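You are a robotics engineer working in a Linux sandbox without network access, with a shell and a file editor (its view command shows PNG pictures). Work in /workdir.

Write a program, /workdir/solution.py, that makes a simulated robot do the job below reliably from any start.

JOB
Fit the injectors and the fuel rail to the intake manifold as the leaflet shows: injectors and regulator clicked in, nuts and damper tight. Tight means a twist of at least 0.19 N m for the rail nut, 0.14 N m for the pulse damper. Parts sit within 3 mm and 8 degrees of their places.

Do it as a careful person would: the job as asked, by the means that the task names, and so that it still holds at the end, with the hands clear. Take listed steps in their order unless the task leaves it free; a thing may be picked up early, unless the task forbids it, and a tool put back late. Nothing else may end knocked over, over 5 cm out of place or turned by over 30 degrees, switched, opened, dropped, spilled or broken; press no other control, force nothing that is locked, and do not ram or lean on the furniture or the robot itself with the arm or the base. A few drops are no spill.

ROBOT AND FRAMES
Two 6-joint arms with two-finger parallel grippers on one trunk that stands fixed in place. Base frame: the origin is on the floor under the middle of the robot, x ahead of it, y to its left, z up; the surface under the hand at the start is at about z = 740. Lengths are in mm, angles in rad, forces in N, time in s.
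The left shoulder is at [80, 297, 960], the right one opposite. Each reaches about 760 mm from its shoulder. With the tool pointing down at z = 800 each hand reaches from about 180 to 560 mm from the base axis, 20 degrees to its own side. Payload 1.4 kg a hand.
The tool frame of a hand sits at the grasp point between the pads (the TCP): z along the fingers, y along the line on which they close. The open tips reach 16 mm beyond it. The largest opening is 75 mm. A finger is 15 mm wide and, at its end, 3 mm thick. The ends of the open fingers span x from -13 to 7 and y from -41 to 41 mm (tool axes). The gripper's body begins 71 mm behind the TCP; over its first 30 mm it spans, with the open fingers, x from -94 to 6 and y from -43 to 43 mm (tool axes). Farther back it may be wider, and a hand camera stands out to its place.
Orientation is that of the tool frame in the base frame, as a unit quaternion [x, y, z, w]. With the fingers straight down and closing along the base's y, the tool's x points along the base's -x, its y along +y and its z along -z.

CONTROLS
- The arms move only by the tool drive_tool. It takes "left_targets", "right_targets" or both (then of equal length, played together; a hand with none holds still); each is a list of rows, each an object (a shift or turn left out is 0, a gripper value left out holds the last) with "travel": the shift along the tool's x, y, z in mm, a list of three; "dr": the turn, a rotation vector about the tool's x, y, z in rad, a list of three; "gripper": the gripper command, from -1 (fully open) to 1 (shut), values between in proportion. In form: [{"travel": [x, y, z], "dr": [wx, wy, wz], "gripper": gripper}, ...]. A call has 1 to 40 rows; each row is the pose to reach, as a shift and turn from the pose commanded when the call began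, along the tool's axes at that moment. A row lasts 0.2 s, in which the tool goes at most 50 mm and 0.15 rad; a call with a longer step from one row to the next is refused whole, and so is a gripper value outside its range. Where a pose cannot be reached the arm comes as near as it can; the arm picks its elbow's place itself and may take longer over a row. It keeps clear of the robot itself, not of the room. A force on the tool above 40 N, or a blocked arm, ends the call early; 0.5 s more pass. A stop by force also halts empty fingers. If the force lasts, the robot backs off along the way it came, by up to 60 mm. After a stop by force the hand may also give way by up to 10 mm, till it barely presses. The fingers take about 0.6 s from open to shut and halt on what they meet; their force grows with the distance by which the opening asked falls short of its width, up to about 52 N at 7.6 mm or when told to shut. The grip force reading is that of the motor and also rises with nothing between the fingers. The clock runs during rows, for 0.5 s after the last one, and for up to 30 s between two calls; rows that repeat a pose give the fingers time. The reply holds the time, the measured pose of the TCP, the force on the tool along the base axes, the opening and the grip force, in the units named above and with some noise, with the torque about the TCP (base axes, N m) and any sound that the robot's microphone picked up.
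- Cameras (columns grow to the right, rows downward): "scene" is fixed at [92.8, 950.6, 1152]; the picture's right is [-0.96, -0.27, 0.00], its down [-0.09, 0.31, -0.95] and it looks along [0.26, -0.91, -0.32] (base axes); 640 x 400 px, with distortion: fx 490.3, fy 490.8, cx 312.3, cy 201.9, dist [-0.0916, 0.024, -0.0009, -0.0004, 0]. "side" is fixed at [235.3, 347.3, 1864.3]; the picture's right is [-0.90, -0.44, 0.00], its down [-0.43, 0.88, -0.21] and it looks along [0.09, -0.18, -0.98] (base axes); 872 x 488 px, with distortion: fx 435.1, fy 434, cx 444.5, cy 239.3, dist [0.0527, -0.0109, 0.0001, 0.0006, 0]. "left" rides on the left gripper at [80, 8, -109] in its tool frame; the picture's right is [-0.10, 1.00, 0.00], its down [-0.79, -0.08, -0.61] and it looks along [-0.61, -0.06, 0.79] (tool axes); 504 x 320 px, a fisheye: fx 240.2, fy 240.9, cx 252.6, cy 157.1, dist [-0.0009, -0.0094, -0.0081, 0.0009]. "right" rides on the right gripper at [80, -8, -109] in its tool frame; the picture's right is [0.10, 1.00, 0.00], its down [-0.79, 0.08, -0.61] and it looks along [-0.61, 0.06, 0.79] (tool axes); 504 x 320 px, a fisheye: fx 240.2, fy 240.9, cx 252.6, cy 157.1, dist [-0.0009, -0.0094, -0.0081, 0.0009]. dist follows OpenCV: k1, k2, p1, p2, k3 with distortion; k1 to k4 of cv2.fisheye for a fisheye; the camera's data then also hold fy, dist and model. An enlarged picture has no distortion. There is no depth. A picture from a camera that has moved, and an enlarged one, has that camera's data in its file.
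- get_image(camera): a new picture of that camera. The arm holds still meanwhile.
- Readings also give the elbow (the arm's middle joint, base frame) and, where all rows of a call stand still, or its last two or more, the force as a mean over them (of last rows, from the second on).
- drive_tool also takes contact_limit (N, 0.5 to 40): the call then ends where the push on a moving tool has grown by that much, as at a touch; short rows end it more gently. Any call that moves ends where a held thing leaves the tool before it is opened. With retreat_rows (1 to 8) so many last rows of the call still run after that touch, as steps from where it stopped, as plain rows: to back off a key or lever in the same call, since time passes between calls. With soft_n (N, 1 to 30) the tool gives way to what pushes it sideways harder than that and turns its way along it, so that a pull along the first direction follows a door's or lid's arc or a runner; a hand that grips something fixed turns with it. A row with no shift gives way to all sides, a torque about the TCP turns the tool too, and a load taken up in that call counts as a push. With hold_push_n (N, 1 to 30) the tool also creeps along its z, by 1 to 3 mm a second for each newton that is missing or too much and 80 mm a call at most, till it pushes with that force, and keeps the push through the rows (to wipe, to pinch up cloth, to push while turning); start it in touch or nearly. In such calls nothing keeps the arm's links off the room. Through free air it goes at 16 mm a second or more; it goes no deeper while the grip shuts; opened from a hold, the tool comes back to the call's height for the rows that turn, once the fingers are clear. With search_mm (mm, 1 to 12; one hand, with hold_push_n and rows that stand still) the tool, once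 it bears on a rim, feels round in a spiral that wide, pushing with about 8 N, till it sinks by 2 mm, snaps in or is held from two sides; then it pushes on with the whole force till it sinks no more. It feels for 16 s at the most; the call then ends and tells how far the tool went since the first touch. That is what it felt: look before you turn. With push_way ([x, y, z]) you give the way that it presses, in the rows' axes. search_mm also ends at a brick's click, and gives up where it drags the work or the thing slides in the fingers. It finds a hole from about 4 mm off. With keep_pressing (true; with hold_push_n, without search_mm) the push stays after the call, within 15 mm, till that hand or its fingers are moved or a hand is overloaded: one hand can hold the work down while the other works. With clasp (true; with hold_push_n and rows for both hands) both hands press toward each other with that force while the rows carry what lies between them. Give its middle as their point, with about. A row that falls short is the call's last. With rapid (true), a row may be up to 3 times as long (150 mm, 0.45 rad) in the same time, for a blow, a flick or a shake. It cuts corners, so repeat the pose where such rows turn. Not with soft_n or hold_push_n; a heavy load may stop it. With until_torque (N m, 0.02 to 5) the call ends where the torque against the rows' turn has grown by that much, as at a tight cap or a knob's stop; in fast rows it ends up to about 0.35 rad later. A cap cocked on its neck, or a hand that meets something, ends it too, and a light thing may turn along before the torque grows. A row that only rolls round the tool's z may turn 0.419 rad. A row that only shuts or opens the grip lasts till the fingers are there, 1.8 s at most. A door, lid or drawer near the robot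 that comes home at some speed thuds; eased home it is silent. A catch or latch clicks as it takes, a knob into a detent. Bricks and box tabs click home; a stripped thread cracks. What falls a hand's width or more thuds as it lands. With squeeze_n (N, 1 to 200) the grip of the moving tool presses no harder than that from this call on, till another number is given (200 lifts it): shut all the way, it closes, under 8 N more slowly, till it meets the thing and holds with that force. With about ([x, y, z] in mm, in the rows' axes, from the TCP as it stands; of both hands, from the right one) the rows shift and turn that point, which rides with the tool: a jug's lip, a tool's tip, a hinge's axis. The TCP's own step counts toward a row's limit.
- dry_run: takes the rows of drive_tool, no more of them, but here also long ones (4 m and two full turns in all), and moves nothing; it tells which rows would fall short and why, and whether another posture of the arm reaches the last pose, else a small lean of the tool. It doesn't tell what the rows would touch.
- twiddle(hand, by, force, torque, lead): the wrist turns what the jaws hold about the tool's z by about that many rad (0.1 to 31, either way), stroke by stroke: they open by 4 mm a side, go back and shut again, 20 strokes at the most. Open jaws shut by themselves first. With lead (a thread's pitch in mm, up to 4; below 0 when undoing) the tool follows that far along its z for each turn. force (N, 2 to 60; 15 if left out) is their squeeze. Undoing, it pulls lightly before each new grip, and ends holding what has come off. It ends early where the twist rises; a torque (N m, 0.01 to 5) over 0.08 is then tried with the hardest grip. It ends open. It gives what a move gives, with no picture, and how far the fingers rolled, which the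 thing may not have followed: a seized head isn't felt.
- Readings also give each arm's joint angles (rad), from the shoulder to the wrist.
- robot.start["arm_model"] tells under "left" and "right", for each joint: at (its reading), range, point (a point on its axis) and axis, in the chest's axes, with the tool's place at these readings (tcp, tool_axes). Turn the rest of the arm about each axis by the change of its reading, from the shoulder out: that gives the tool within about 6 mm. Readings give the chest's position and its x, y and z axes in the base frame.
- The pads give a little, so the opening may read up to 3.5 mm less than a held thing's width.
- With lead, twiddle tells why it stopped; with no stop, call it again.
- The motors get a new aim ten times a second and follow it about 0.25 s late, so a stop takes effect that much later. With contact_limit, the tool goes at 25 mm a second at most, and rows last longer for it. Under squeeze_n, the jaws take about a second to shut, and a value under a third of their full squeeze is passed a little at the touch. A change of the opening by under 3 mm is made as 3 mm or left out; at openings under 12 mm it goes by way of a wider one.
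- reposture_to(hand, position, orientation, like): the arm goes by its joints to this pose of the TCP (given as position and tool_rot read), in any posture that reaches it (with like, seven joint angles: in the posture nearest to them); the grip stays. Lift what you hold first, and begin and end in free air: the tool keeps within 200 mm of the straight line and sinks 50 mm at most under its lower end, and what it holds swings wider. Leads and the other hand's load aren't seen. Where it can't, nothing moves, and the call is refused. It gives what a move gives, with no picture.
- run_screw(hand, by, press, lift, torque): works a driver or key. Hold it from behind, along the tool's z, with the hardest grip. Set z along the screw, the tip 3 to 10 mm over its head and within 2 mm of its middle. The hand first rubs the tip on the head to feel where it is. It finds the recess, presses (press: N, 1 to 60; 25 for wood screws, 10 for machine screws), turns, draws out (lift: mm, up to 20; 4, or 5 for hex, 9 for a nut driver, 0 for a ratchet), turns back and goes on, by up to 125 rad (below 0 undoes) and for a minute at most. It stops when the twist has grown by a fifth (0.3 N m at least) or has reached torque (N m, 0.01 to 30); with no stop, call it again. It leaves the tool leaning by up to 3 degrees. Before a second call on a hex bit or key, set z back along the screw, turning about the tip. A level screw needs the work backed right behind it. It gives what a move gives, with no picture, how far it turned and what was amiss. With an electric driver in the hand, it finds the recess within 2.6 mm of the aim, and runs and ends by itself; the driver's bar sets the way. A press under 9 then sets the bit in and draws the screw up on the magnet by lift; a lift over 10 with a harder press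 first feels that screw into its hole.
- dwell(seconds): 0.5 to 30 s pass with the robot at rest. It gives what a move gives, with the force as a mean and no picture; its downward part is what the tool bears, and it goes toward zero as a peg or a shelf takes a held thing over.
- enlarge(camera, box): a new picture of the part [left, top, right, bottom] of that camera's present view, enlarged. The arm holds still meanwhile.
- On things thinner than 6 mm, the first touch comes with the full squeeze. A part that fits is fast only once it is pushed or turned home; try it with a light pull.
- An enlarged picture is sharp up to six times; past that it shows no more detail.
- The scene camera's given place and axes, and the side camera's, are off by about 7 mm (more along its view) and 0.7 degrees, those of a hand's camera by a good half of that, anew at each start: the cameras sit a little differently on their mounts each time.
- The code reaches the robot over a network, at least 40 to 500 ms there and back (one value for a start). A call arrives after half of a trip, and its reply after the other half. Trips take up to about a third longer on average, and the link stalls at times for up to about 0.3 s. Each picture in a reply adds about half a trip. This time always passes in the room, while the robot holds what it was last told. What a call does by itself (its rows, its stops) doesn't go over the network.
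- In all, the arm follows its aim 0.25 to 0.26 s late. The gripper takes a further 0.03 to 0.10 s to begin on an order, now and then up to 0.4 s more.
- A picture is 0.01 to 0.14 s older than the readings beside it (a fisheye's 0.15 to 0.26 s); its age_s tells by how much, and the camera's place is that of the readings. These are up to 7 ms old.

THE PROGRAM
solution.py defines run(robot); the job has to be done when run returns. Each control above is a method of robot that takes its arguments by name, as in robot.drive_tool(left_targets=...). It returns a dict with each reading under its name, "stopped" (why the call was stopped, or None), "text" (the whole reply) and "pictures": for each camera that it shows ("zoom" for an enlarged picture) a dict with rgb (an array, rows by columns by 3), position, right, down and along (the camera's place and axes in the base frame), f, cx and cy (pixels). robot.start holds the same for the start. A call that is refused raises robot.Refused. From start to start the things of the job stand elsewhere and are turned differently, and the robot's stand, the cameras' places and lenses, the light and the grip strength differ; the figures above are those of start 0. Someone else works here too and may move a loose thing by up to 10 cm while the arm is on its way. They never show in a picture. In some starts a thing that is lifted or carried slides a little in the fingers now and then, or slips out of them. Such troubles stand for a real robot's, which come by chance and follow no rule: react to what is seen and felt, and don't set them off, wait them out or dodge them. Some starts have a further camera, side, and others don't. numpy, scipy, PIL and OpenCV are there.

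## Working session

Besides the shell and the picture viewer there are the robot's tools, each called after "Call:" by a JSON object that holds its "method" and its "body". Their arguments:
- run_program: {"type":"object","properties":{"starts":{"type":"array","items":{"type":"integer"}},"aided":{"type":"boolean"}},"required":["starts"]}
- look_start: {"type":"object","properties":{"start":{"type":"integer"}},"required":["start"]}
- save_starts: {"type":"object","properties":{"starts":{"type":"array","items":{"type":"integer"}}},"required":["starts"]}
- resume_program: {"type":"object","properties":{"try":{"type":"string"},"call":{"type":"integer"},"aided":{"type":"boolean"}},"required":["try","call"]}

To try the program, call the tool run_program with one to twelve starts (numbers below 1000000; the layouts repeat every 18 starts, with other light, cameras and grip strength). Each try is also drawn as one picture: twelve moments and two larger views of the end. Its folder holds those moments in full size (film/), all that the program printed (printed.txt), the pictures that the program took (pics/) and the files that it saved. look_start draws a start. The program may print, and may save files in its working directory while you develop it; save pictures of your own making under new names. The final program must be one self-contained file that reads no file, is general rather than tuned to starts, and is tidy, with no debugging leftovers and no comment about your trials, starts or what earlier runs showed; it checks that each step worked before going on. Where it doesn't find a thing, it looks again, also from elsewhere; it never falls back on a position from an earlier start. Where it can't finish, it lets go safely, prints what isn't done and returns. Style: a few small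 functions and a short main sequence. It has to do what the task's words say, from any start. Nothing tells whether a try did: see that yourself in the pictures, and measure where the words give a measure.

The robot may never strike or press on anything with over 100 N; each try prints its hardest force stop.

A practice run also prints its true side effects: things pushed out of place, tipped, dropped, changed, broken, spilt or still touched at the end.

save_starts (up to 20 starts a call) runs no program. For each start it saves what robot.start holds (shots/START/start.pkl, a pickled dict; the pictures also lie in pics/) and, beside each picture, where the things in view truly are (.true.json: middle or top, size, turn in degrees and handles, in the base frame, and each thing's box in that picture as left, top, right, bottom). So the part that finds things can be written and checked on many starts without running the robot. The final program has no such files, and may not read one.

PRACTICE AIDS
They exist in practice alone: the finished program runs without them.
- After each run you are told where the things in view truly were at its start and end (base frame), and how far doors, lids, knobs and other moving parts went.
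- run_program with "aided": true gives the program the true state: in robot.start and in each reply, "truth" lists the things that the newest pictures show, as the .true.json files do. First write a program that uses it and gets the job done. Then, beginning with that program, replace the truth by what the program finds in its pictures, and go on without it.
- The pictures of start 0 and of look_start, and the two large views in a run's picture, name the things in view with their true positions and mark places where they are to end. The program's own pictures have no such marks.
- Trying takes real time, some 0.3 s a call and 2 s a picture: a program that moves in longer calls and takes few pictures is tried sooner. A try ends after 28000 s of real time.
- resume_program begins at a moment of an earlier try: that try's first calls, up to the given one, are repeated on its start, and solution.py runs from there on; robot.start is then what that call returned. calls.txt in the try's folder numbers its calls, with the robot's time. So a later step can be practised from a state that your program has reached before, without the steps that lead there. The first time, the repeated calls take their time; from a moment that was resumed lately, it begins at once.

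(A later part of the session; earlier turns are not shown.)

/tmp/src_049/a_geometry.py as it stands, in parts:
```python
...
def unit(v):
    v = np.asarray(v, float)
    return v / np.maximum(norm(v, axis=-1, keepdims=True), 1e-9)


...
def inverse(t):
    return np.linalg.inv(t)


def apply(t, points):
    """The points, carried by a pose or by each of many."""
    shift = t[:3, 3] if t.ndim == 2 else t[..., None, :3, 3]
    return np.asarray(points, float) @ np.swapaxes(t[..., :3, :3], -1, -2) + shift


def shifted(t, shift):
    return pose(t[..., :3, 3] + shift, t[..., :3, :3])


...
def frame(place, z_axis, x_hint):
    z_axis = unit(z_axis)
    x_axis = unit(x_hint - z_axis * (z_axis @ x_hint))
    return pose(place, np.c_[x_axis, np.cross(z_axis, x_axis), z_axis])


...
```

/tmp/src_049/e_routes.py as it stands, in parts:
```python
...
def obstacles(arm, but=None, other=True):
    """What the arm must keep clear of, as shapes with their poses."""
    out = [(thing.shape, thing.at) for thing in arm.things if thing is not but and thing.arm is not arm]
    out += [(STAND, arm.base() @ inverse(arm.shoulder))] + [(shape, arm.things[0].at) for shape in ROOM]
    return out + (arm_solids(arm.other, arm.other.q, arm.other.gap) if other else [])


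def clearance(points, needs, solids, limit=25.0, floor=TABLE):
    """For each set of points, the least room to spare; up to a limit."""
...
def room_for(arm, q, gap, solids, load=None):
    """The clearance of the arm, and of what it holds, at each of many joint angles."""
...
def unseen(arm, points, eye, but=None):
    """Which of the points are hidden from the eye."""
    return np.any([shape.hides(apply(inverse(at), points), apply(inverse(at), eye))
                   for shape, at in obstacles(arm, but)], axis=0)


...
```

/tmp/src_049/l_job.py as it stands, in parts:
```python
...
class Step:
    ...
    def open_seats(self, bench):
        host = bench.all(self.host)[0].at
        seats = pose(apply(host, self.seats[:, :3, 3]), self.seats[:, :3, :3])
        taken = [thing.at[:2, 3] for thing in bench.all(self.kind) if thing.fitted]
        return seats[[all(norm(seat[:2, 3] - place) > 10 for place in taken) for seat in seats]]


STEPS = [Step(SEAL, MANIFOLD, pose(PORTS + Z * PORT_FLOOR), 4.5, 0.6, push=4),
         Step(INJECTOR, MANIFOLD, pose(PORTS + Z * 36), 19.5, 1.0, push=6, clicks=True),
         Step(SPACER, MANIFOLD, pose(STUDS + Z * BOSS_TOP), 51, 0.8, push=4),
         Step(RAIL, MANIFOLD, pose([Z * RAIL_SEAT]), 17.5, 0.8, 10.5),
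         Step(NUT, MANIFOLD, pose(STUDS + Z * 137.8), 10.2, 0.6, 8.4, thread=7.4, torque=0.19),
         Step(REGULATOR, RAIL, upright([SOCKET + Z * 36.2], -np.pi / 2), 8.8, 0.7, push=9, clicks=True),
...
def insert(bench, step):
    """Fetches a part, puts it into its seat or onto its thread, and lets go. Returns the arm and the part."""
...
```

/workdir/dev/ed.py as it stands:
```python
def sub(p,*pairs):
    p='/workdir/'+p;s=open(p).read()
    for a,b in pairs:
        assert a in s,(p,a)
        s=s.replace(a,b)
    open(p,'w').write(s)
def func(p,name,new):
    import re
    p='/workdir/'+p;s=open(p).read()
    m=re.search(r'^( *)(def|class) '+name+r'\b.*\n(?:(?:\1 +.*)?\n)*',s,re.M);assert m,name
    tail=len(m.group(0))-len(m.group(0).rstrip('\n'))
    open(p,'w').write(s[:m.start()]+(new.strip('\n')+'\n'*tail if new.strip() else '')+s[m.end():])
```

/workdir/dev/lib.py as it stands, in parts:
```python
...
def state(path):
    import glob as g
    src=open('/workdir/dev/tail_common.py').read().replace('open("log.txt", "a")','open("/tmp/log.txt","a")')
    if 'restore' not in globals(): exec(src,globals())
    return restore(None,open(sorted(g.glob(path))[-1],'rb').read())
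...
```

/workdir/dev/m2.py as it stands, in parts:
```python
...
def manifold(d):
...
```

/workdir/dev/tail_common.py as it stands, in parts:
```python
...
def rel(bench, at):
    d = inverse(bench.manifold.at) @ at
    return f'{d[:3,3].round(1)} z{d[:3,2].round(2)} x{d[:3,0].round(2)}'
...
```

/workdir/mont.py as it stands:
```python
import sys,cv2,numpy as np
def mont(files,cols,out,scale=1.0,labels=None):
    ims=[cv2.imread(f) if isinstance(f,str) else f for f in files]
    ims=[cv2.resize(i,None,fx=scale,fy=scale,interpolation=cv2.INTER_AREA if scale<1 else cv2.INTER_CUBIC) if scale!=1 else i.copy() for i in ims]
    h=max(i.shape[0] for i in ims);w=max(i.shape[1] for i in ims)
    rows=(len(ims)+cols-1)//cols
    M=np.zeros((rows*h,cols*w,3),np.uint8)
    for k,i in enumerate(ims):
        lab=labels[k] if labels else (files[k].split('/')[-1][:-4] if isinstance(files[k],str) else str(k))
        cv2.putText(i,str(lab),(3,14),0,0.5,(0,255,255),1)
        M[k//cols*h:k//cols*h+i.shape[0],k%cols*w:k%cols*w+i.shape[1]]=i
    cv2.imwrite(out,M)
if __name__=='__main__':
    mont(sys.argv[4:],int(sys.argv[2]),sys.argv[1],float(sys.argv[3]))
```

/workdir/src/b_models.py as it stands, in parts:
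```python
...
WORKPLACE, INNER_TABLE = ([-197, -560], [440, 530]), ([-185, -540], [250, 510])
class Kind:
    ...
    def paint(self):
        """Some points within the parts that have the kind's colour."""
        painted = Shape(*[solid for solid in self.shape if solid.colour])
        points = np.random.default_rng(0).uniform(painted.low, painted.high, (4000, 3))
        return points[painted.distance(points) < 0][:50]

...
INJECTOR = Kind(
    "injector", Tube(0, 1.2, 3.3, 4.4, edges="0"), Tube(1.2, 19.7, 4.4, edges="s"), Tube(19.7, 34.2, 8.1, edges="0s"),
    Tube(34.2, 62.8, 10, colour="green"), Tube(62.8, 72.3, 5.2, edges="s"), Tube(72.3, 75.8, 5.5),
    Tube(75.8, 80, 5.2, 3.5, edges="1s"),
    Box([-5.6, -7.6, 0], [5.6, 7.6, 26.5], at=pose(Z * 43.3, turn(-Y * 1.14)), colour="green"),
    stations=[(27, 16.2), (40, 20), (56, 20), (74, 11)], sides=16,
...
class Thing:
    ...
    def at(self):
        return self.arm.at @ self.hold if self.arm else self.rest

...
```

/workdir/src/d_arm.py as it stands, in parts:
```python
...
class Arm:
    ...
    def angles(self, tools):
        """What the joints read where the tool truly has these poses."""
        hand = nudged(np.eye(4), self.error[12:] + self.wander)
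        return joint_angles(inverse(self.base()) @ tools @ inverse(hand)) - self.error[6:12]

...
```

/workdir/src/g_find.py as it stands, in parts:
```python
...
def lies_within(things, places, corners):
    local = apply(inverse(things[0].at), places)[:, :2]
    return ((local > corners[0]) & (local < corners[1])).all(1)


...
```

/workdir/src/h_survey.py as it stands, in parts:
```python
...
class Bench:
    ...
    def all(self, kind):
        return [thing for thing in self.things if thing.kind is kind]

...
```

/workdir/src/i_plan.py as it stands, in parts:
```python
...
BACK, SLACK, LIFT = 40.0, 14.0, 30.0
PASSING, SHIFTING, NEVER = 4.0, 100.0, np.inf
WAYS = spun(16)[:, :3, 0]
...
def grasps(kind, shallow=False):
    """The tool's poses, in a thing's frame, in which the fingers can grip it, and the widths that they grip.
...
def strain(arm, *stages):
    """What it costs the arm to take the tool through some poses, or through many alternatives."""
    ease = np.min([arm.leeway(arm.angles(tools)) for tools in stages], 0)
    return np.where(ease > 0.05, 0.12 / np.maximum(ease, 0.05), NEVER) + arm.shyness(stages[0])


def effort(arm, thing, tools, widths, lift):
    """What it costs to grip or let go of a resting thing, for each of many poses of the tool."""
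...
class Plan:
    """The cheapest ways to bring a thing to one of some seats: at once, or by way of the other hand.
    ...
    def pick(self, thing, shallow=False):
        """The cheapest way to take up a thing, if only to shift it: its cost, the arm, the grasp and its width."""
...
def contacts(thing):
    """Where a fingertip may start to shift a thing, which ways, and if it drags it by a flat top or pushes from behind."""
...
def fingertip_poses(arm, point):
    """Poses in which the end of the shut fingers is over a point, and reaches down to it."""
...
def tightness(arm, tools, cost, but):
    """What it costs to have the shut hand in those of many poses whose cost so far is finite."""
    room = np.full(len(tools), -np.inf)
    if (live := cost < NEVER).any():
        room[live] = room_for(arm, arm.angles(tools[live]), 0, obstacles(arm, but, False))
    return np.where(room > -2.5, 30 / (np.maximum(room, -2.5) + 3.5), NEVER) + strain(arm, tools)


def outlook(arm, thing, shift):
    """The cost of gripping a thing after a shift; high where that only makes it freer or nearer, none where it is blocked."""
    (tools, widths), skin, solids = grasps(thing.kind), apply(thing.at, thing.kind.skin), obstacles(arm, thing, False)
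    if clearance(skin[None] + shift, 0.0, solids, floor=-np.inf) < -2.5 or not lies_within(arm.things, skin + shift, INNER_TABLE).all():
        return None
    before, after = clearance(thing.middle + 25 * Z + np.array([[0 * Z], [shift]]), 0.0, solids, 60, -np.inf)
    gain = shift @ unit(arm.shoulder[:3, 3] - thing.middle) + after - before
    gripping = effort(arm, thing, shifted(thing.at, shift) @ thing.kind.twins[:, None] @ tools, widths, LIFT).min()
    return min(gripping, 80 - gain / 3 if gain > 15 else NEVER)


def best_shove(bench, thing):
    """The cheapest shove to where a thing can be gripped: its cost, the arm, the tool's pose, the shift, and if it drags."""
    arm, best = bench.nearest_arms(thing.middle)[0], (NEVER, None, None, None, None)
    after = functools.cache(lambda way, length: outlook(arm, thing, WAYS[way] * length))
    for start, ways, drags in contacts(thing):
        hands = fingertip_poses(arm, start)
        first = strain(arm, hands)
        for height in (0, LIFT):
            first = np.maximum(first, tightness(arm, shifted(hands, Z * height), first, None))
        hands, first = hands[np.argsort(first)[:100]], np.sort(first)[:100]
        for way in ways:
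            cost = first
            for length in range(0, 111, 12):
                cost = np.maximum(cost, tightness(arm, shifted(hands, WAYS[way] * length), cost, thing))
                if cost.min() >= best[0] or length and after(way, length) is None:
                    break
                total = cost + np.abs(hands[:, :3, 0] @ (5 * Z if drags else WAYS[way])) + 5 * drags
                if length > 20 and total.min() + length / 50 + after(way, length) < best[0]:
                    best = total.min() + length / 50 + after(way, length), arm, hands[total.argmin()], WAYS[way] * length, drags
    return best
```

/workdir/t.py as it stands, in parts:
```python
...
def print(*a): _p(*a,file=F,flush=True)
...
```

```bash
cd /workdir && wc -l runs/055_start70/log.txt && cut -c1-200 runs/055_start70/log.txt | head -120
```

```text
92 runs/055_start70/log.txt
[ 894    20] SHOVE [710.09 211.02 750.35] 112.00241936254722 [ 0. 96.  0.] True
[ 899    27]   look left injector 0.06 moved [0. 0. 0.] [145.6 144.5  11.5] z[ 0.51 -0.86 -0.01] x[-0.86 -0.51  0.08]
[ 899    27]     shoved l F [1.7 0.  0.2] gap 0.0 [181.5 108.4  60.8]
[ 899    27] TROUBLE the injector is not where it was  <look <shove <shove <fetch <insert <fit_part <fit_next <persist
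[ 903    28] recovered None
[ 903    28] LOOK_FOR injector [710.09 211.02 750.35]
[ 913    36] inspect injector [710. 211. 752.] 0.66 [143.9 150.7  11.4] z[ 0.51 -0.86 -0.02] x[-0.86 -0.51  0.07]
[ 913    54] SHOVE [708.45 217.27 750.16] 25.455917273218557 [-36.74  88.69   0.  ] True
[ 917    59]   look left injector 0.60 moved [3.1 0.  0.2] [146.8 150.5  11.7] z[ 0.52 -0.86 -0.02] x[-0.85 -0.52  0.08]
[ 923    61]     push7  l F [-0.5  5.   8.4] gap 0.0 [181.5 116.7  26.9]
[ 925    63]     shoved l F [ 8.   1.7 -2.8] gap 0.0 [134.6 197.8  45.8]
[ 925    63] TROUBLE the injector has been shifted  <shove <shove <fetch <insert <fit_part <fit_next <persist
[ 929    64] recovered None
[ 929    64] LOOK_FOR injector [674.82 305.97 750.4 ]
[ 936    69] inspect injector [675. 306. 752.] 0.07 [212.3 212.9  19.1] z[-0.93 -0.32 -0.21] x[ 0.34 -0.93 -0.1 ]
[ 937    70] inspect injector [727. 207. 751.] 0.18 [211.5  57.5  11.7] z[-0.18  0.98  0.01] x[ 0.98  0.18 -0.08]
[ 938    72] inspect injector [711. 217. 780.] 0.17 [148.2 145.6  13.7] z[ 0.86 -0.51 -0.01] x[ 0.51  0.86 -0.05]
[ 941    74] inspect injector [711. 147. 780.] 0.13 [130.3  50.7  12.8] z[ 0.99 -0.16 -0.02] x[ 0.15  0.97 -0.18]
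[ 951    82] inspect injector [718. 211. 751.] 0.70 [145.  148.9  10.6] z[ 0.51 -0.86 -0.01] x[-0.86 -0.51  0.07]
[ 951    98] SHOVE [709.51 215.48 749.69] 93.59613158390175 [-41.33  99.78   0.  ] True
[ 955   104]   look left injector 0.07 moved [0. 0. 0.] [145.  148.9  10.6] z[ 0.51 -0.86 -0.01] x[-0.86 -0.51  0.07]
[ 955   104]     shoved l F [-3.4  0.1 -0.5] gap 0.0 [185.2 120.6  58.6]
[ 955   104] TROUBLE the injector is not where it was  <look <shove <shove <fetch <insert <fit_part <fit_next <persist
[ 958   105]    !! drive_tool None {} ['heard: pop']
[ 959   105]    !! dwell None {} ['heard: snap']
[ 959   105] recovered None
[ 959   105] LOOK_FOR injector [709.51 215.48 749.69]
[ 969   113] inspect injector [710. 215. 752.] 0.68 [143.8 150.2  12.9] z[ 0.51 -0.86 -0.01] x[-0.86 -0.51  0.09]
[ 969   132] SHOVE [708.29 216.72 751.61] 25.384192549153184 [-36.74  88.69   0.  ] True
[ 973   140]   look left injector 0.64 moved [ 2.2 -1.1 -0.1] [146.3 149.3  13.4] z[ 0.5  -0.86 -0.03] x[-0.86 -0.5   0.08]
[ 976   141]     FORCE l F [-10.7   2.    7.4] gap 0.0 [183.3 115.3  31.4]
[ 978   142]     push7  l F [-6.2  2.7  8.6] gap 0.0 [183.9 115.6  31.9]
[ 980   143]     shoved l F [-5.2 -2.   1.6] gap 0.0 [145.  202.3  50.6]
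[ 980   143] TROUBLE the injector has been shifted  <shove <shove <fetch <insert <fit_part <fit_next <persist
[ 984   144] recovered None
[ 984   144] LOOK_FOR injector [673.72 304.29 751.48]
[ 991   149] inspect injector [674. 304. 752.] 0.07 [187.7 236.6  14.5] z[-0.77 -0.64 -0.01] x[-0.64  0.76 -0.06]
[ 992   151] inspect injector [728. 207. 751.] 0.16 [172.6  68.2  22.2] z[ 0.63  0.75 -0.18] x[ 0.75 -0.65 -0.08]
[ 993   152] inspect injector [710. 209. 780.] 0.19 [155.8 140.3  13. ] z[ 0.78 -0.63 -0.02] x[ 0.62  0.78 -0.08]
[1003   160] inspect injector [718. 209. 751.] 0.69 [144.9 149.3  11.1] z[ 0.51 -0.86 -0.01] x[-0.86 -0.51  0.07]
[1003   179] SHOVE [709.44 215.89 750.03] 30.571239449416552 [ 0. 84.  0.] True
[1007   185]   look left injector 0.11 moved [0. 0. 0.] [144.9 149.3  11.1] z[ 0.51 -0.86 -0.01] x[-0.86 -0.51  0.07]
[1007   185]     shoved l F [ 1.7  0.1 -1.1] gap 0.0 [177.9 115.3  60.2]
[1007   185] TROUBLE the injector is not where it was  <look <shove <shove <fetch <insert <fit_part <fit_next <persist
[1011   187] recovered None
[1011   187] LOOK_FOR injector [709.44 215.89 750.03]
[1021   195] inspect injector [709. 216. 752.] 0.68 [143.5 150.8  13.2] z[ 0.51 -0.86 -0.02] x[-0.86 -0.51  0.09]
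[1021   216] SHOVE [707.94 217.33 751.79] 23.05646434972083 [-36.74  88.69   0.  ] True
[1026   225]   look left injector 0.62 moved [ 5.2 -4.4 -2.2] [148.9 146.5  10.8] z[ 0.5  -0.86 -0.02] x[-0.86 -0.5   0.06]
[1032   228]     push7  l F [ 3.9  1.9 12. ] gap 0.0 [188.  111.   24.3]
[1034   229]     shoved l F [ 0.7  0.2 -1.3] gap 0.0 [133.2 190.4  61.6]
[1034   229] TROUBLE the injector has been shifted  <shove <shove <fetch <insert <fit_part <fit_next <persist
[1038   230] recovered None
[1038   230] LOOK_FOR injector [676.45 301.58 749.56]
[1045   236] inspect injector [676. 302. 752.] 0.07 [208.4 218.9  20.1] z[-0.9  -0.39 -0.18] x[ 0.41 -0.91 -0.08]
[1046   238] inspect injector [727. 207. 751.] 0.13 [152.9 145.   11.4] z[ 0.83 -0.56  0.01] x[ 0.56  0.82 -0.08]
[1047   240] inspect injector [710. 215. 780.] 0.16 [149.7 145.1  13. ] z[ 0.86 -0.52 -0.  ] x[ 0.52  0.85 -0.05]
[1057   249] inspect injector [719. 209. 751.] 0.69 [145.2 150.6  12.7] z[ 0.51 -0.86 -0.01] x[-0.86 -0.51  0.09]
[1057   269] SHOVE [709.67 217.08 751.38] 28.50890755919733 [-36.74  88.69   0.  ] True
[1061   276]   look left injector 0.09 moved [0. 0. 0.] [145.2 150.6  12.7] z[ 0.51 -0.86 -0.01] x[-0.86 -0.51  0.09]
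[1061   276]     shoved l F [-1.8  0.6  0.5] gap 0.0 [184.2 122.5  58.5]
[1061   276] TROUBLE the injector is not where it was  <look <shove <shove <fetch <insert <fit_part <fit_next <persist
[1064   277]    !! drive_tool None {} ['heard: pop']
[1065   278] recovered None
[1065   278] LOOK_FOR injector [709.67 217.08 751.38]
[1075   287] inspect injector [710. 217. 752.] 0.68 [145.  149.2  11.6] z[ 0.51 -0.86 -0.01] x[-0.86 -0.51  0.09]
[1075   306] SHOVE [709.56 215.81 750.53] 36.71917869225537 [-36.74  88.69   0.  ] True
[1079   311]   look left injector 0.60 moved [ 2.4 -0.6  0.1] [147.5 148.7  11.9] z[ 0.51 -0.86 -0.01] x[-0.86 -0.51  0.09]
[1085   314]     push7  l F [0.2 4.3 9.3] gap 0.0 [182.6 115.5  27.2]
[1087   315]     shoved l F [ 0.5 -0.4 -1.3] gap 0.0 [130.7 195.2  41.7]
[1087   315] TROUBLE the injector has been shifted  <shove <shove <fetch <insert <fit_part <fit_next <persist
[1091   317] recovered None
[1091   317] LOOK_FOR injector [675.19 303.89 750.61]
[1098   326] inspect injector [675. 304. 752.] 0.07 [207.4 220.4  20.4] z[-0.89 -0.42 -0.19] x[ 0.44 -0.89 -0.08]
[1099   327] inspect injector [726. 208. 751.] 0.18 [216.5  55.8   8.8] z[-0.21  0.98  0.03] x[ 0.97  0.21 -0.13]
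[1100   329] inspect injector [711. 210. 780.] 0.23 [159.3 128.2  13.1] z[ 0.73 -0.69 -0.01] x[ 0.69  0.73 -0.07]
[1110   338] inspect injector [718. 210. 751.] 0.68 [144.1 147.3  11.5] z[ 0.51 -0.86 -0.01] x[-0.86 -0.51  0.08]
[1110   356] SHOVE [708.61 213.87 750.42] 40.73058204053212 [-36.74  88.69   0.  ] True
[1114   362]   look left injector 0.64 moved [2.1 2.9 0.9] [146.1 150.2  12.8] z[ 0.51 -0.86 -0.02] x[-0.86 -0.51  0.09]
[1120   365]     push7  l F [-0.2  1.4  9.3] gap 0.0 [179.7 116.2  27.9]
[1122   366]     shoved l F [ 1.3 -0.3 -1.9] gap 0.0 [132.6 199.3  39. ]
[1122   366] TROUBLE the injector has been shifted  <shove <shove <fetch <insert <fit_part <fit_next <persist
[1126   367] recovered None
[1126   367] LOOK_FOR injector [673.93 305.46 751.29]
[1133   373] inspect injector [674. 305. 752.] 0.06 [ 88.4 244.3  15.2] z[ 0.65 -0.75 -0.1 ] x[-0.76 -0.64 -0.1 ]
[1134   374] inspect injector [727. 207. 751.] 0.18 [160.2 140.5  10.7] z[ 0.72 -0.7   0.02] x[ 0.7   0.71 -0.1 ]
[1138   379] inspect injector [710. 216. 780.] 0.69 [145.5 146.9   9.4] z[ 0.51 -0.86 -0.03] x[-0.85 -0.52  0.07]
[1138   397] SHOVE [710.11 213.58 750.14] 53.95632340762842 [-36.74  88.69   0.  ] True
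[1142   404]   look left injector 0.11 moved [0. 0. 0.] [145.5 146.9  12.1] z[ 0.51 -0.86 -0.03] x[-0.85 -0.52  0.07]
[1142   404]     shoved l F [-1.  -0.2  0.6] gap 0.0 [185.6 118.7  55.6]
[1142   404] GAVE UP the injector is not where it was
[1142   404] LEFT ['injector', 'spacer', 'rail', 'nut', 'regulator', 'damper']
```

```bash
cd /workdir && ls runs/055_start70/ov | head -60 && python3 mont.py /tmp/m.png 3 1.0 runs/055_start70/ov/0899_look.jpg runs/055_start70/ov/0917_look.jpg runs/055_start70/ov/0955_look.jpg runs/055_start70/ov/0973_look.jpg runs/055_start70/ov/1026_look.jpg runs/055_start70/ov/1061_look.jpg
```

```text
0899_look.jpg
0913_insp_injector_0.66.jpg
0917_look.jpg
0936_insp_injector_0.07.jpg
0937_insp_injector_0.18.jpg
0938_insp_injector_0.17.jpg
0941_insp_injector_0.13.jpg
0951_insp_injector_0.70.jpg
0955_look.jpg
0969_insp_injector_0.68.jpg
0973_look.jpg
0991_insp_injector_0.07.jpg
0992_insp_injector_0.16.jpg
0993_insp_injector_0.19.jpg
1003_insp_injector_0.69.jpg
1007_look.jpg
1021_insp_injector_0.68.jpg
1026_look.jpg
1045_insp_injector_0.07.jpg
1046_insp_injector_0.13.jpg
1047_insp_injector_0.16.jpg
1057_insp_injector_0.69.jpg
1061_look.jpg
1075_insp_injector_0.68.jpg
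1079_look.jpg
1098_insp_injector_0.07.jpg
1099_insp_injector_0.18.jpg
1100_insp_injector_0.23.jpg
1110_insp_injector_0.68.jpg
1114_look.jpg
1133_insp_injector_0.06.jpg
1134_insp_injector_0.18.jpg
1138_insp_injector_0.69.jpg
1142_look.jpg
```

View /workdir/runs/055_start70/film.png

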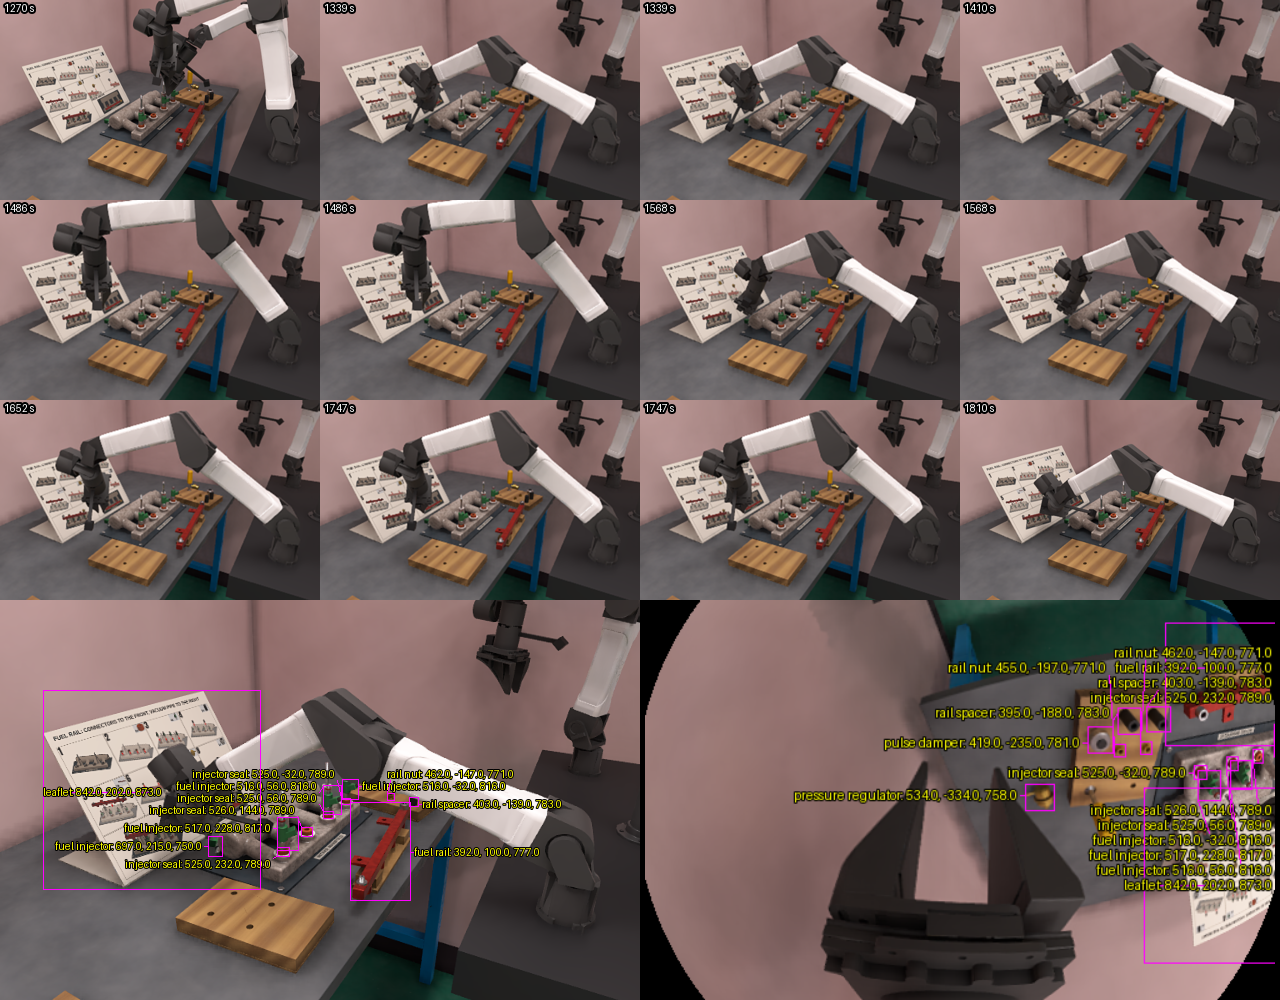

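```bash
cd /workdir && cat dev/lib.py && ls runs/049_start70/st | head -40 && grep -n "shove\|drag" -i runs/054_start70/log.txt | head; cat dev/x.py
```

```text
import glob,pickle,sys,os,json
sys.path.insert(0,'/workdir')
from mont import mont
for f in sorted(glob.glob('/workdir/src/*.py')): exec(compile(open(f).read(),f,'exec'))
np.set_printoptions(suppress=True,precision=2,linewidth=170)
def draw(view,items,im=None,k=1,col=(0,255,255),step=1.0,screens=()):
    if im is None: im=cv2.resize(view.rgb[...,::-1],None,fx=k,fy=k,interpolation=cv2.INTER_CUBIC) if k!=1 else view.rgb[...,::-1].copy()
    for shape,T in items:
        o=Outline(view,shape,inverse(view.at)@T,[(s,inverse(view.at)@t) for s,t in screens],step)
        for p in (o.origin+.5)*k-.5:
            x,y=int(round(p[0])),int(round(p[1]))
            if 0<=y<im.shape[0] and 0<=x<im.shape[1]: im[y,x]=col
    return im
def tri(obs):
    A=np.zeros((3,3));b=np.zeros(3)
    for v,p in obs:
        r=v.rays([p])[0];M=np.eye(3)-np.outer(r,r);A+=M;b+=M@v.at[:3,3]
    x=np.linalg.solve(A,b)
    return x,[round(float(norm(v.project(x)-p)),1) for v,p in obs]
class Bag: pass
def load_rec(path):
    rec,man,TR=pickle.load(open(path,'rb'));out=[]
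    for r in rec:
        v=View.__new__(View);v.__dict__.update(r['d']);v.rgb=cv2.imdecode(r['rgb'],1)
        v.smooth=cv2.GaussianBlur(np.log(v.rgb.astype(np.float32)+12),(0,0),.8)
        v.tag=r['tag'];v.hand=[(fingers(round(r['gap'])),inverse(r['mount']))];v.arm=Bag();v.arm.side=r['side'];v.arm.things=[];v.arm.mount=r['mount'];v.arm.other=Bag();v.arm.other.at=r['other'];v.arm.other.gap=75
        out.append(v)
    return out,man,TR
def state(path):
    import glob as g
    src=open('/workdir/dev/tail_common.py').read().replace('open("log.txt", "a")','open("/tmp/log.txt","a")')
    if 'restore' not in globals(): exec(src,globals())
    return restore(None,open(sorted(g.glob(path))[-1],'rb').read())
def pic(path,arm):
    d=json.load(open(path.replace('.png','.json')));d['rgb']=cv2.imread(path)[...,::-1]
    view=View(d);arm.set_read(view.given@inverse(arm.given_mount))
    view.at,view.arm=arm.at@arm.mount,arm;view.hand=[(fingers(round(arm.gap)),inverse(arm.mount))]
    return view
def kv(run,n):
    b=state(f'{run}/kv/{n:04d}_m.pkl');i,vs=pickle.load(open(f'{run}/kv/{n:04d}_v.pkl','rb'));out=[]
    for r in vs:
        v=View.__new__(View);v.__dict__.update(r['d']);v.rgb=cv2.imdecode(r['rgb'],1)
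        v.smooth=cv2.GaussianBlur(np.log(v.rgb.astype(np.float32)+12),(0,0),.8)
        v.arm=b.arms[r['side']=='right'];v.hand=[(fingers(round(v.arm.gap)),inverse(v.arm.mount))];out.append(v)
    return b,(b.things[i] if i else None),out
def kvs(run): return sorted(int(os.path.basename(f)[:4]) for f in glob.glob(run+'/kv/*_v.pkl'))
DEG=np.array([1,1,1,57.3,57.3,57.3])
0287_survey.pkl
0359_lined.pkl
0373_seal.pkl
0452_lined.pkl
0466_seal.pkl
0536_lined.pkl
0550_seal.pkl
0590_lined.pkl
0604_seal.pkl
0691_lined.pkl
0706_injector.pkl
0792_lined.pkl
0807_injector.pkl
0879_lined.pkl
0894_injector.pkl
0894_trouble.pkl
0914_trouble.pkl
1158_trouble.pkl
1239_trouble.pkl
1461_trouble.pkl
1599_trouble.pkl
1739_trouble.pkl
1866_trouble.pkl
2002_end.pkl
def body(b):
    thing=[x for x in b.all(INJECTOR) if not x.fitted][0];thing.rest=shifted(thing.rest,[-.5,4.5,0]);arm=b.arms[0]
    def pics(tag):
        arm.rest();snap(arm.picture(thing.middle,130),tag+'_l');st(arm,tag);log([t['centre']+[t['yaw']] for t in arm.robot.truth if t['name']=='fuel injector' and t['centre'][0]>600])
        cv2.imwrite(f'ov/{Counted.n:04d}_{tag}_s.jpg',arm.robot.enlarge(camera='scene',box=[180,215,260,280])['pictures']['zoom']['rgb'][...,::-1])
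        log('   room',[room_for(arm,arm.q[None],0,[(t.shape,t.at)]).round(1) for t in (b.manifold,thing)])
    park(arm.other);arm.jaws(0)
    for h,r in ((48,10),):
        start=apply(thing.at,Z*h)+Z*r;hands=fingertip_poses(arm,start);hands=hands[strain(arm,hands)<NEVER]
        room=room_for(arm,arm.angles(hands),0,obstacles(arm,thing,False));tool=hands[room.argmax()];log(h,room.max(),tool[:3,2],arm.angles(tool))
        planned=thing.middle
        move(arm,shifted(tool,Z*LIFT));look(arm,thing,4)
        arm.slide(shifted(tool,thing.middle-planned+Z*5+X*6-Y*2),0.5,1);pics('over')
        arm.push(7,3);pics('on')
        arm.drive(arm.line(shifted(arm.at,Y*30)),hold_push_n=7,push_way=(-arm.at[2,:3]).tolist());pics('moved')
        arm.drive(arm.line(shifted(arm.at,Y*50)),hold_push_n=7,push_way=(-arm.at[2,:3]).tolist());pics('moved2')
```

View /tmp/m.png

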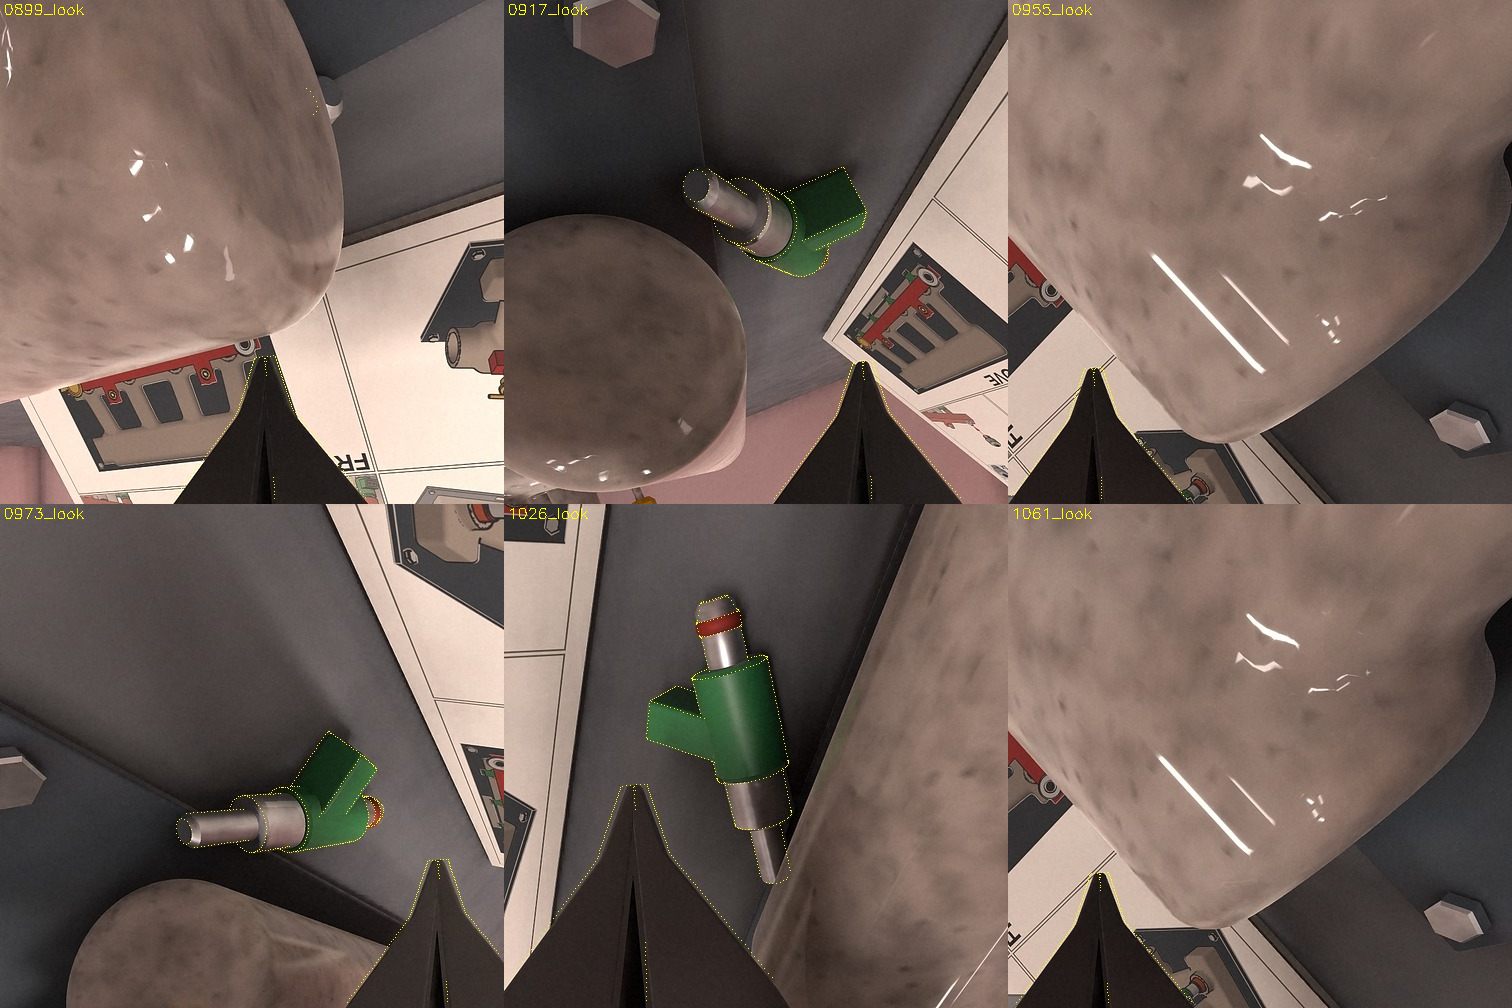

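```bash
cd /workdir && cat > /tmp/e1.py <<'E'
import sys; sys.path.insert(0,'dev')
from ed import *
func('src/i_plan.py','outlook','''def outlook(arm, thing, shift):
    """The cost of gripping a thing after a shift; high where that only makes it freer or nearer, none where it is blocked."""
    (tools, widths), skin, solids = grasps(thing.kind), apply(thing.at, thing.kind.skin), obstacles(arm, thing, False)
    before, after = clearance(np.array([skin, skin + shift]), 0.0, solids, 0, -np.inf)
    if after < before - 0.7 or not lies_within(arm.things, skin + shift, INNER_TABLE).all():
        return None
    before, after = clearance(thing.middle + 25 * Z + np.array([[0 * Z], [shift]]), 0.0, solids, 60, -np.inf)
    gain = shift @ unit(arm.shoulder[:3, 3] - thing.middle) + after - before
    gripping = effort(arm, thing, shifted(thing.at, shift) @ thing.kind.twins[:, None] @ tools, widths, LIFT).min()
    return min(gripping, 80 - gain / 3 if gain > 15 else NEVER)
''')
sub('src/i_plan.py',('''        hands, first = hands[np.argsort(first)[:100]], np.sort(first)[:100]
''','''        order = [i for i in np.argsort(first)[:200] if first[i] < NEVER]
        order = [i for i in order if unseen(arm, marks, (hands[i] @ arm.mount)[:3, 3] + Z * LIFT, thing).mean() < 0.3]
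        if not order:
            continue
        hands, first = hands[order], first[order]
'''),('''    for start, ways, drags in contacts(thing):
''','''    marks = apply(thing.at, thing.kind.paint[:12])
    for start, ways, drags in contacts(thing):
'''))
E
python3 /tmp/e1.py && cat > /tmp/t1.py <<'E'
import time
exec(open('/workdir/dev/lib.py').read())
for st in ('0604_seal','0894_injector'):
    b=state(f'runs/049_start70/st/{st}.pkl')
    loose=[t for t in b.all(INJECTOR) if not t.fitted]
    step=STEPS[1];plan=Plan(b,loose[0],step.open_seats(b),40)
    for t in loose:
        t0=time.time();c=plan.pick(t)[0];print(st,rel(b,t.at),c,time.time()-t0)
        if c==NEVER:
            t0=time.time();r=best_shove(b,t);print('   shove',r[0],r[3],r[4],r[2] is not None and (rel(b,r[2]),r[1].angles(r[2])),time.time()-t0)
            if r[2] is not None: print('   room',room_for(r[1],r[1].angles(r[2])[None],0,obstacles(r[1],t,False)))
E
OMP_NUM_THREADS=1 python3 /tmp/t1.py
```

```text
0604_seal [177.9 299.5  11.9] z[-0.99 -0.12 -0.  ] x[-0.12  0.99  0.11] 11.744865396727405 0.7201666831970215
0604_seal [ 86.1 359.1  11.9] z[1.  0.1 0. ] x[ 0.1  -0.99  0.08] 9.985046849315946 0.18163537979125977
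0604_seal [-129.9  129.9   10.3] z[ 0.38  0.93 -0.01] x[ 0.92 -0.38  0.07] 9.406610084358766 0.9389057159423828
0604_seal [145.6 144.5  11.5] z[ 0.51 -0.86 -0.01] x[-0.86 -0.51  0.08] inf 2.4562642574310303
   shove inf None None False 15.009273290634155
0894_injector [145.6 144.5  11.5] z[ 0.51 -0.86 -0.01] x[-0.86 -0.51  0.08] inf 0.07941675186157227
   shove inf None None False 14.97245979309082
```

```bash
cd /workdir && cat > /tmp/t2.py <<'E'
import time
exec(open('/workdir/dev/lib.py').read())
for g in ('runs/049_start70/st/0604_seal.pkl','runs/055_start70/st/1034_trouble.pkl','runs/055_start70/st/0925_trouble.pkl'):
    b=state(g)
    t=[t for t in b.all(INJECTOR) if not t.fitted][-1];arm=b.arms[0]
    if '055' in g: t.rest=b.manifold.at@frame([144,150,11.5],[.51,-.86,-.01],np.array([-.86,-.51,.08]))
    print(rel(b,t.at))
    skin=apply(t.at,t.kind.skin);solids=obstacles(arm,t,False)
    for w in (3,4,5): print(w,WAYS[w].round(2),clearance(skin[None]+np.arange(0,111,12)[:,None,None]*WAYS[w],0.,solids,5,-np.inf))
    for start,ways,drags in contacts(t):
        hands=fingertip_poses(arm,start);first=strain(arm,hands)
        for h in (0,LIFT): first=np.maximum(first,tightness(arm,shifted(hands,Z*h),first,None))
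        if first.min()<NEVER:
            order=[i for i in np.argsort(first)[:200] if first[i]<NEVER];marks=apply(t.at,t.kind.paint[:12])
            vis=[i for i in order if unseen(arm,marks,(hands[i]@arm.mount)[:3,3]+Z*LIFT,t).mean()<.3]
            print(apply(inverse(b.manifold.at),start).round(),list(ways)[:2],drags,len(order),first.min().round(1),len(vis),[(first[i].round(1),hands[i][:3,2].round(2),arm.angles(hands[i])[5].round(1)) for i in vis[:1]])
    break
E
OMP_NUM_THREADS=1 python3 /tmp/t2.py
```

```text
[145.6 144.5  11.5] z[ 0.51 -0.86 -0.01] x[-0.86 -0.51  0.08]
3 [0.38 0.92 0.  ] [ 2.16  3.29  5.    5.    5.    5.    5.    5.    1.66 -0.97]
4 [0. 1. 0.] [2.16 2.16 2.16 2.16 2.16 3.28 3.63 5.   5.   5.  ]
5 [-0.38  0.92  0.  ] [ 2.16  0.59 -1.04 -1.9  -2.12 -2.12 -2.43 -2.43 -2.35 -2.28]
[200. 125.  13.] [9] False 1 16.5 0 []
[191. 132.   7.] [10] False 2 5.1 0 []
[191. 132.  13.] [10] False 8 5.2 0 []
[184. 140.   7.] [11] False 13 4.2 2 [(np.float64(11.8), array([ 0.54, -0.57, -0.62]), np.float64(0.8))]
[184. 140.  13.] [11] False 29 3.3 8 [(np.float64(8.9), array([ 0.52, -0.55, -0.66]), np.float64(1.0))]
[173. 154.   7.] [12] False 49 3.8 20 [(np.float64(4.9), array([ 0.55, -0.26, -0.8 ]), np.float64(-1.4))]
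[173. 154.  13.] [12] False 92 3.3 42 [(np.float64(4.0), array([ 0.58, -0.27, -0.76]), np.float64(-1.4))]
[155. 158.   7.] [13] False 98 4.0 27 [(np.float64(5.0), array([ 0.51, -0.24, -0.83]), np.float64(-1.4))]
[155. 158.  13.] [13] False 154 3.0 52 [(np.float64(4.4), array([ 0.62, -0.16, -0.76]), np.float64(-1.6))]
[137. 150.   7.] [14] False 22 12.6 0 []
[137. 150.  13.] [14] False 44 11.0 0 []
[180. 110.  23.] [0, 1] True 5 10.0 0 []
[186. 111.  22.] [0, 1] True 2 8.4 0 []
```

```bash
cd /workdir && cat > /tmp/t3.py <<'E'
import time
exec(open('/workdir/dev/lib.py').read())
b=state('runs/049_start70/st/0604_seal.pkl')
t=[t for t in b.all(INJECTOR) if not t.fitted][-1];arm=b.arms[0]
for place in ([145.6,144.5,11.5],[144,150,11.5],[146.5,150,11.5]):
  t.rest=b.manifold.at@frame(place,[.51,-.86,-.01],np.array([-.86,-.51,.08]))
  solids=obstacles(arm,t,False)
  for st in ((2,8.8),(6,8.8),(12,8.8),(22,16.2)):
    INJECTOR.stations=[st];grasps.cache_clear()
    for shallow in (False,True):
        tools,w=grasps(INJECTOR,shallow);T=t.at@tools
        ok=strain(arm,T)<NEVER
        if not ok.any(): print(st,shallow,'none');continue
        T=T[ok];out=[]
        for sl in (0,6,14):
            room=room_for(arm,arm.angles(T),round(st[1]+sl),solids);i=room.argmax();out.append(room.max().round(1))
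        print(place,st,shallow,ok.sum(),out,T[i][:3,2],T[i][:3,0],arm.angles(T[i]),effort(arm,t,T,st[1],LIFT).min())
E
OMP_NUM_THREADS=1 python3 /tmp/t3.py
```

```text
[145.6, 144.5, 11.5] (2, 8.8) False 51 [np.float64(-3.6), np.float64(-3.6), np.float64(-3.6)] [ 0.75 -0.41 -0.52] [ 0.06  0.83 -0.55] [-0.06  1.06  1.55 -0.4   0.37  1.11] inf
[145.6, 144.5, 11.5] (2, 8.8) True 263 [np.float64(-4.3), np.float64(-4.3), np.float64(-4.3)] [ 0.73  0.52 -0.45] [-0.56  0.83  0.04] [-0.36  1.39  0.95 -0.   -0.83  1.04] inf
[145.6, 144.5, 11.5] (6, 8.8) False 45 [np.float64(-3.6), np.float64(-3.6), np.float64(-3.6)] [ 0.75 -0.41 -0.52] [ 0.06  0.83 -0.55] [-0.06  1.07  1.53 -0.39  0.37  1.11] inf
[145.6, 144.5, 11.5] (6, 8.8) True 260 [np.float64(-4.3), np.float64(-4.3), np.float64(-4.3)] [ 0.73  0.52 -0.45] [-0.56  0.83  0.04] [-0.36  1.41  0.91  0.02 -0.83  1.04] inf
[145.6, 144.5, 11.5] (12, 8.8) False 36 [np.float64(-3.7), np.float64(-3.7), np.float64(-3.7)] [ 0.75 -0.41 -0.52] [ 0.06  0.83 -0.55] [-0.07  1.08  1.51 -0.38  0.36  1.1 ] inf
[145.6, 144.5, 11.5] (12, 8.8) True 217 [np.float64(-5.4), np.float64(-5.4), np.float64(-5.4)] [ 0.85 -0.35 -0.39] [ 0.18  0.89 -0.41] [-0.11  1.12  1.66 -0.74  0.26  1.22] inf
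[145.6, 144.5, 11.5] (22, 16.2) False 45 [np.float64(-5.1), np.float64(-4.4), np.float64(-5.1)] [ 0.75 -0.41 -0.52] [ 0.06  0.83 -0.55] [-0.09  1.1   1.47 -0.37  0.35  1.09] inf
[145.6, 144.5, 11.5] (22, 16.2) True 247 [np.float64(-4.5), np.float64(-4.5), np.float64(-3.1)] [ 0.81 -0.37 -0.46] [ 0.12  0.86 -0.49] [-0.11  1.1   1.57 -0.55  0.29  1.15] inf
[144, 150, 11.5] (2, 8.8) False 48 [np.float64(-3.6), np.float64(-3.6), np.float64(-3.6)] [ 0.75 -0.41 -0.52] [ 0.06  0.83 -0.55] [-0.05  1.06  1.56 -0.4   0.38  1.12] inf
[144, 150, 11.5] (2, 8.8) True 267 [np.float64(-3.3), np.float64(-3.3), np.float64(-3.3)] [ 0.92 -0.04 -0.4 ] [-0.05  0.97 -0.22] [-0.21  1.14  1.65 -0.76 -0.15  1.27] inf
[144, 150, 11.5] (6, 8.8) False 47 [np.float64(-3.6), np.float64(-3.6), np.float64(-3.6)] [ 0.75 -0.41 -0.52] [ 0.06  0.83 -0.55] [-0.05  1.07  1.54 -0.4   0.38  1.11] inf
[144, 150, 11.5] (6, 8.8) True 263 [np.float64(-4.3), np.float64(-4.3), np.float64(-4.3)] [ 0.73  0.52 -0.45] [-0.56  0.83  0.04] [-0.35  1.39  0.96 -0.01 -0.83  1.05] inf
[144, 150, 11.5] (12, 8.8) False 38 [np.float64(-3.7), np.float64(-3.7), np.float64(-3.7)] [ 0.75 -0.41 -0.52] [ 0.06  0.83 -0.55] [-0.06  1.07  1.52 -0.39  0.37  1.11] inf
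[144, 150, 11.5] (12, 8.8) True 220 [np.float64(-5.4), np.float64(-5.4), np.float64(-5.4)] [ 0.85 -0.35 -0.39] [ 0.18  0.89 -0.41] [-0.1   1.11  1.67 -0.75  0.27  1.23] inf
[144, 150, 11.5] (22, 16.2) False 45 [np.float64(-3.8), np.float64(-3.8), np.float64(-5.1)] [ 0.75 -0.41 -0.52] [ 0.06  0.83 -0.55] [-0.08  1.09  1.49 -0.37  0.36  1.1 ] inf
[144, 150, 11.5] (22, 16.2) True 248 [np.float64(-4.5), np.float64(-4.5), np.float64(-3.1)] [ 0.81 -0.37 -0.46] [ 0.12  0.86 -0.49] [-0.1   1.09  1.58 -0.56  0.3   1.15] inf
[146.5, 150, 11.5] (2, 8.8) False 46 [np.float64(-3.6), np.float64(-3.6), np.float64(-3.6)] [ 0.75 -0.41 -0.52] [ 0.06  0.83 -0.55] [-0.04  1.07  1.54 -0.39  0.38  1.12] inf
[146.5, 150, 11.5] (2, 8.8) True 266 [np.float64(-4.2), np.float64(-4.2), np.float64(-4.2)] [ 0.92 -0.04 -0.4 ] [-0.05  0.97 -0.22] [-0.2   1.15  1.64 -0.75 -0.14  1.27] inf
[146.5, 150, 11.5] (6, 8.8) False 45 [np.float64(-3.6), np.float64(-3.6), np.float64(-3.6)] [ 0.75 -0.41 -0.52] [ 0.06  0.83 -0.55] [-0.05  1.07  1.53 -0.39  0.38  1.11] inf
[146.5, 150, 11.5] (6, 8.8) True 264 [np.float64(-4.3), np.float64(-4.3), np.float64(-4.3)] [ 0.73  0.52 -0.45] [-0.56  0.83  0.04] [-0.35  1.41  0.93  0.01 -0.83  1.05] inf
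[146.5, 150, 11.5] (12, 8.8) False 37 [np.float64(-3.7), np.float64(-3.7), np.float64(-3.7)] [ 0.75 -0.41 -0.52] [ 0.06  0.83 -0.55] [-0.06  1.08  1.51 -0.38  0.37  1.11] inf
[146.5, 150, 11.5] (12, 8.8) True 208 [np.float64(-5.4), np.float64(-5.4), np.float64(-5.4)] [ 0.85 -0.35 -0.39] [ 0.18  0.89 -0.41] [-0.1   1.12  1.65 -0.74  0.27  1.23] inf
[146.5, 150, 11.5] (22, 16.2) False 44 [np.float64(-3.8), np.float64(-3.8), np.float64(-5.1)] [ 0.75 -0.41 -0.52] [ 0.06  0.83 -0.55] [-0.08  1.1   1.47 -0.36  0.36  1.1 ] inf
[146.5, 150, 11.5] (22, 16.2) True 245 [np.float64(-4.5), np.float64(-4.5), np.float64(-3.1)] [ 0.81 -0.37 -0.46] [ 0.12  0.86 -0.49] [-0.1   1.1   1.57 -0.55  0.3   1.15] inf
```

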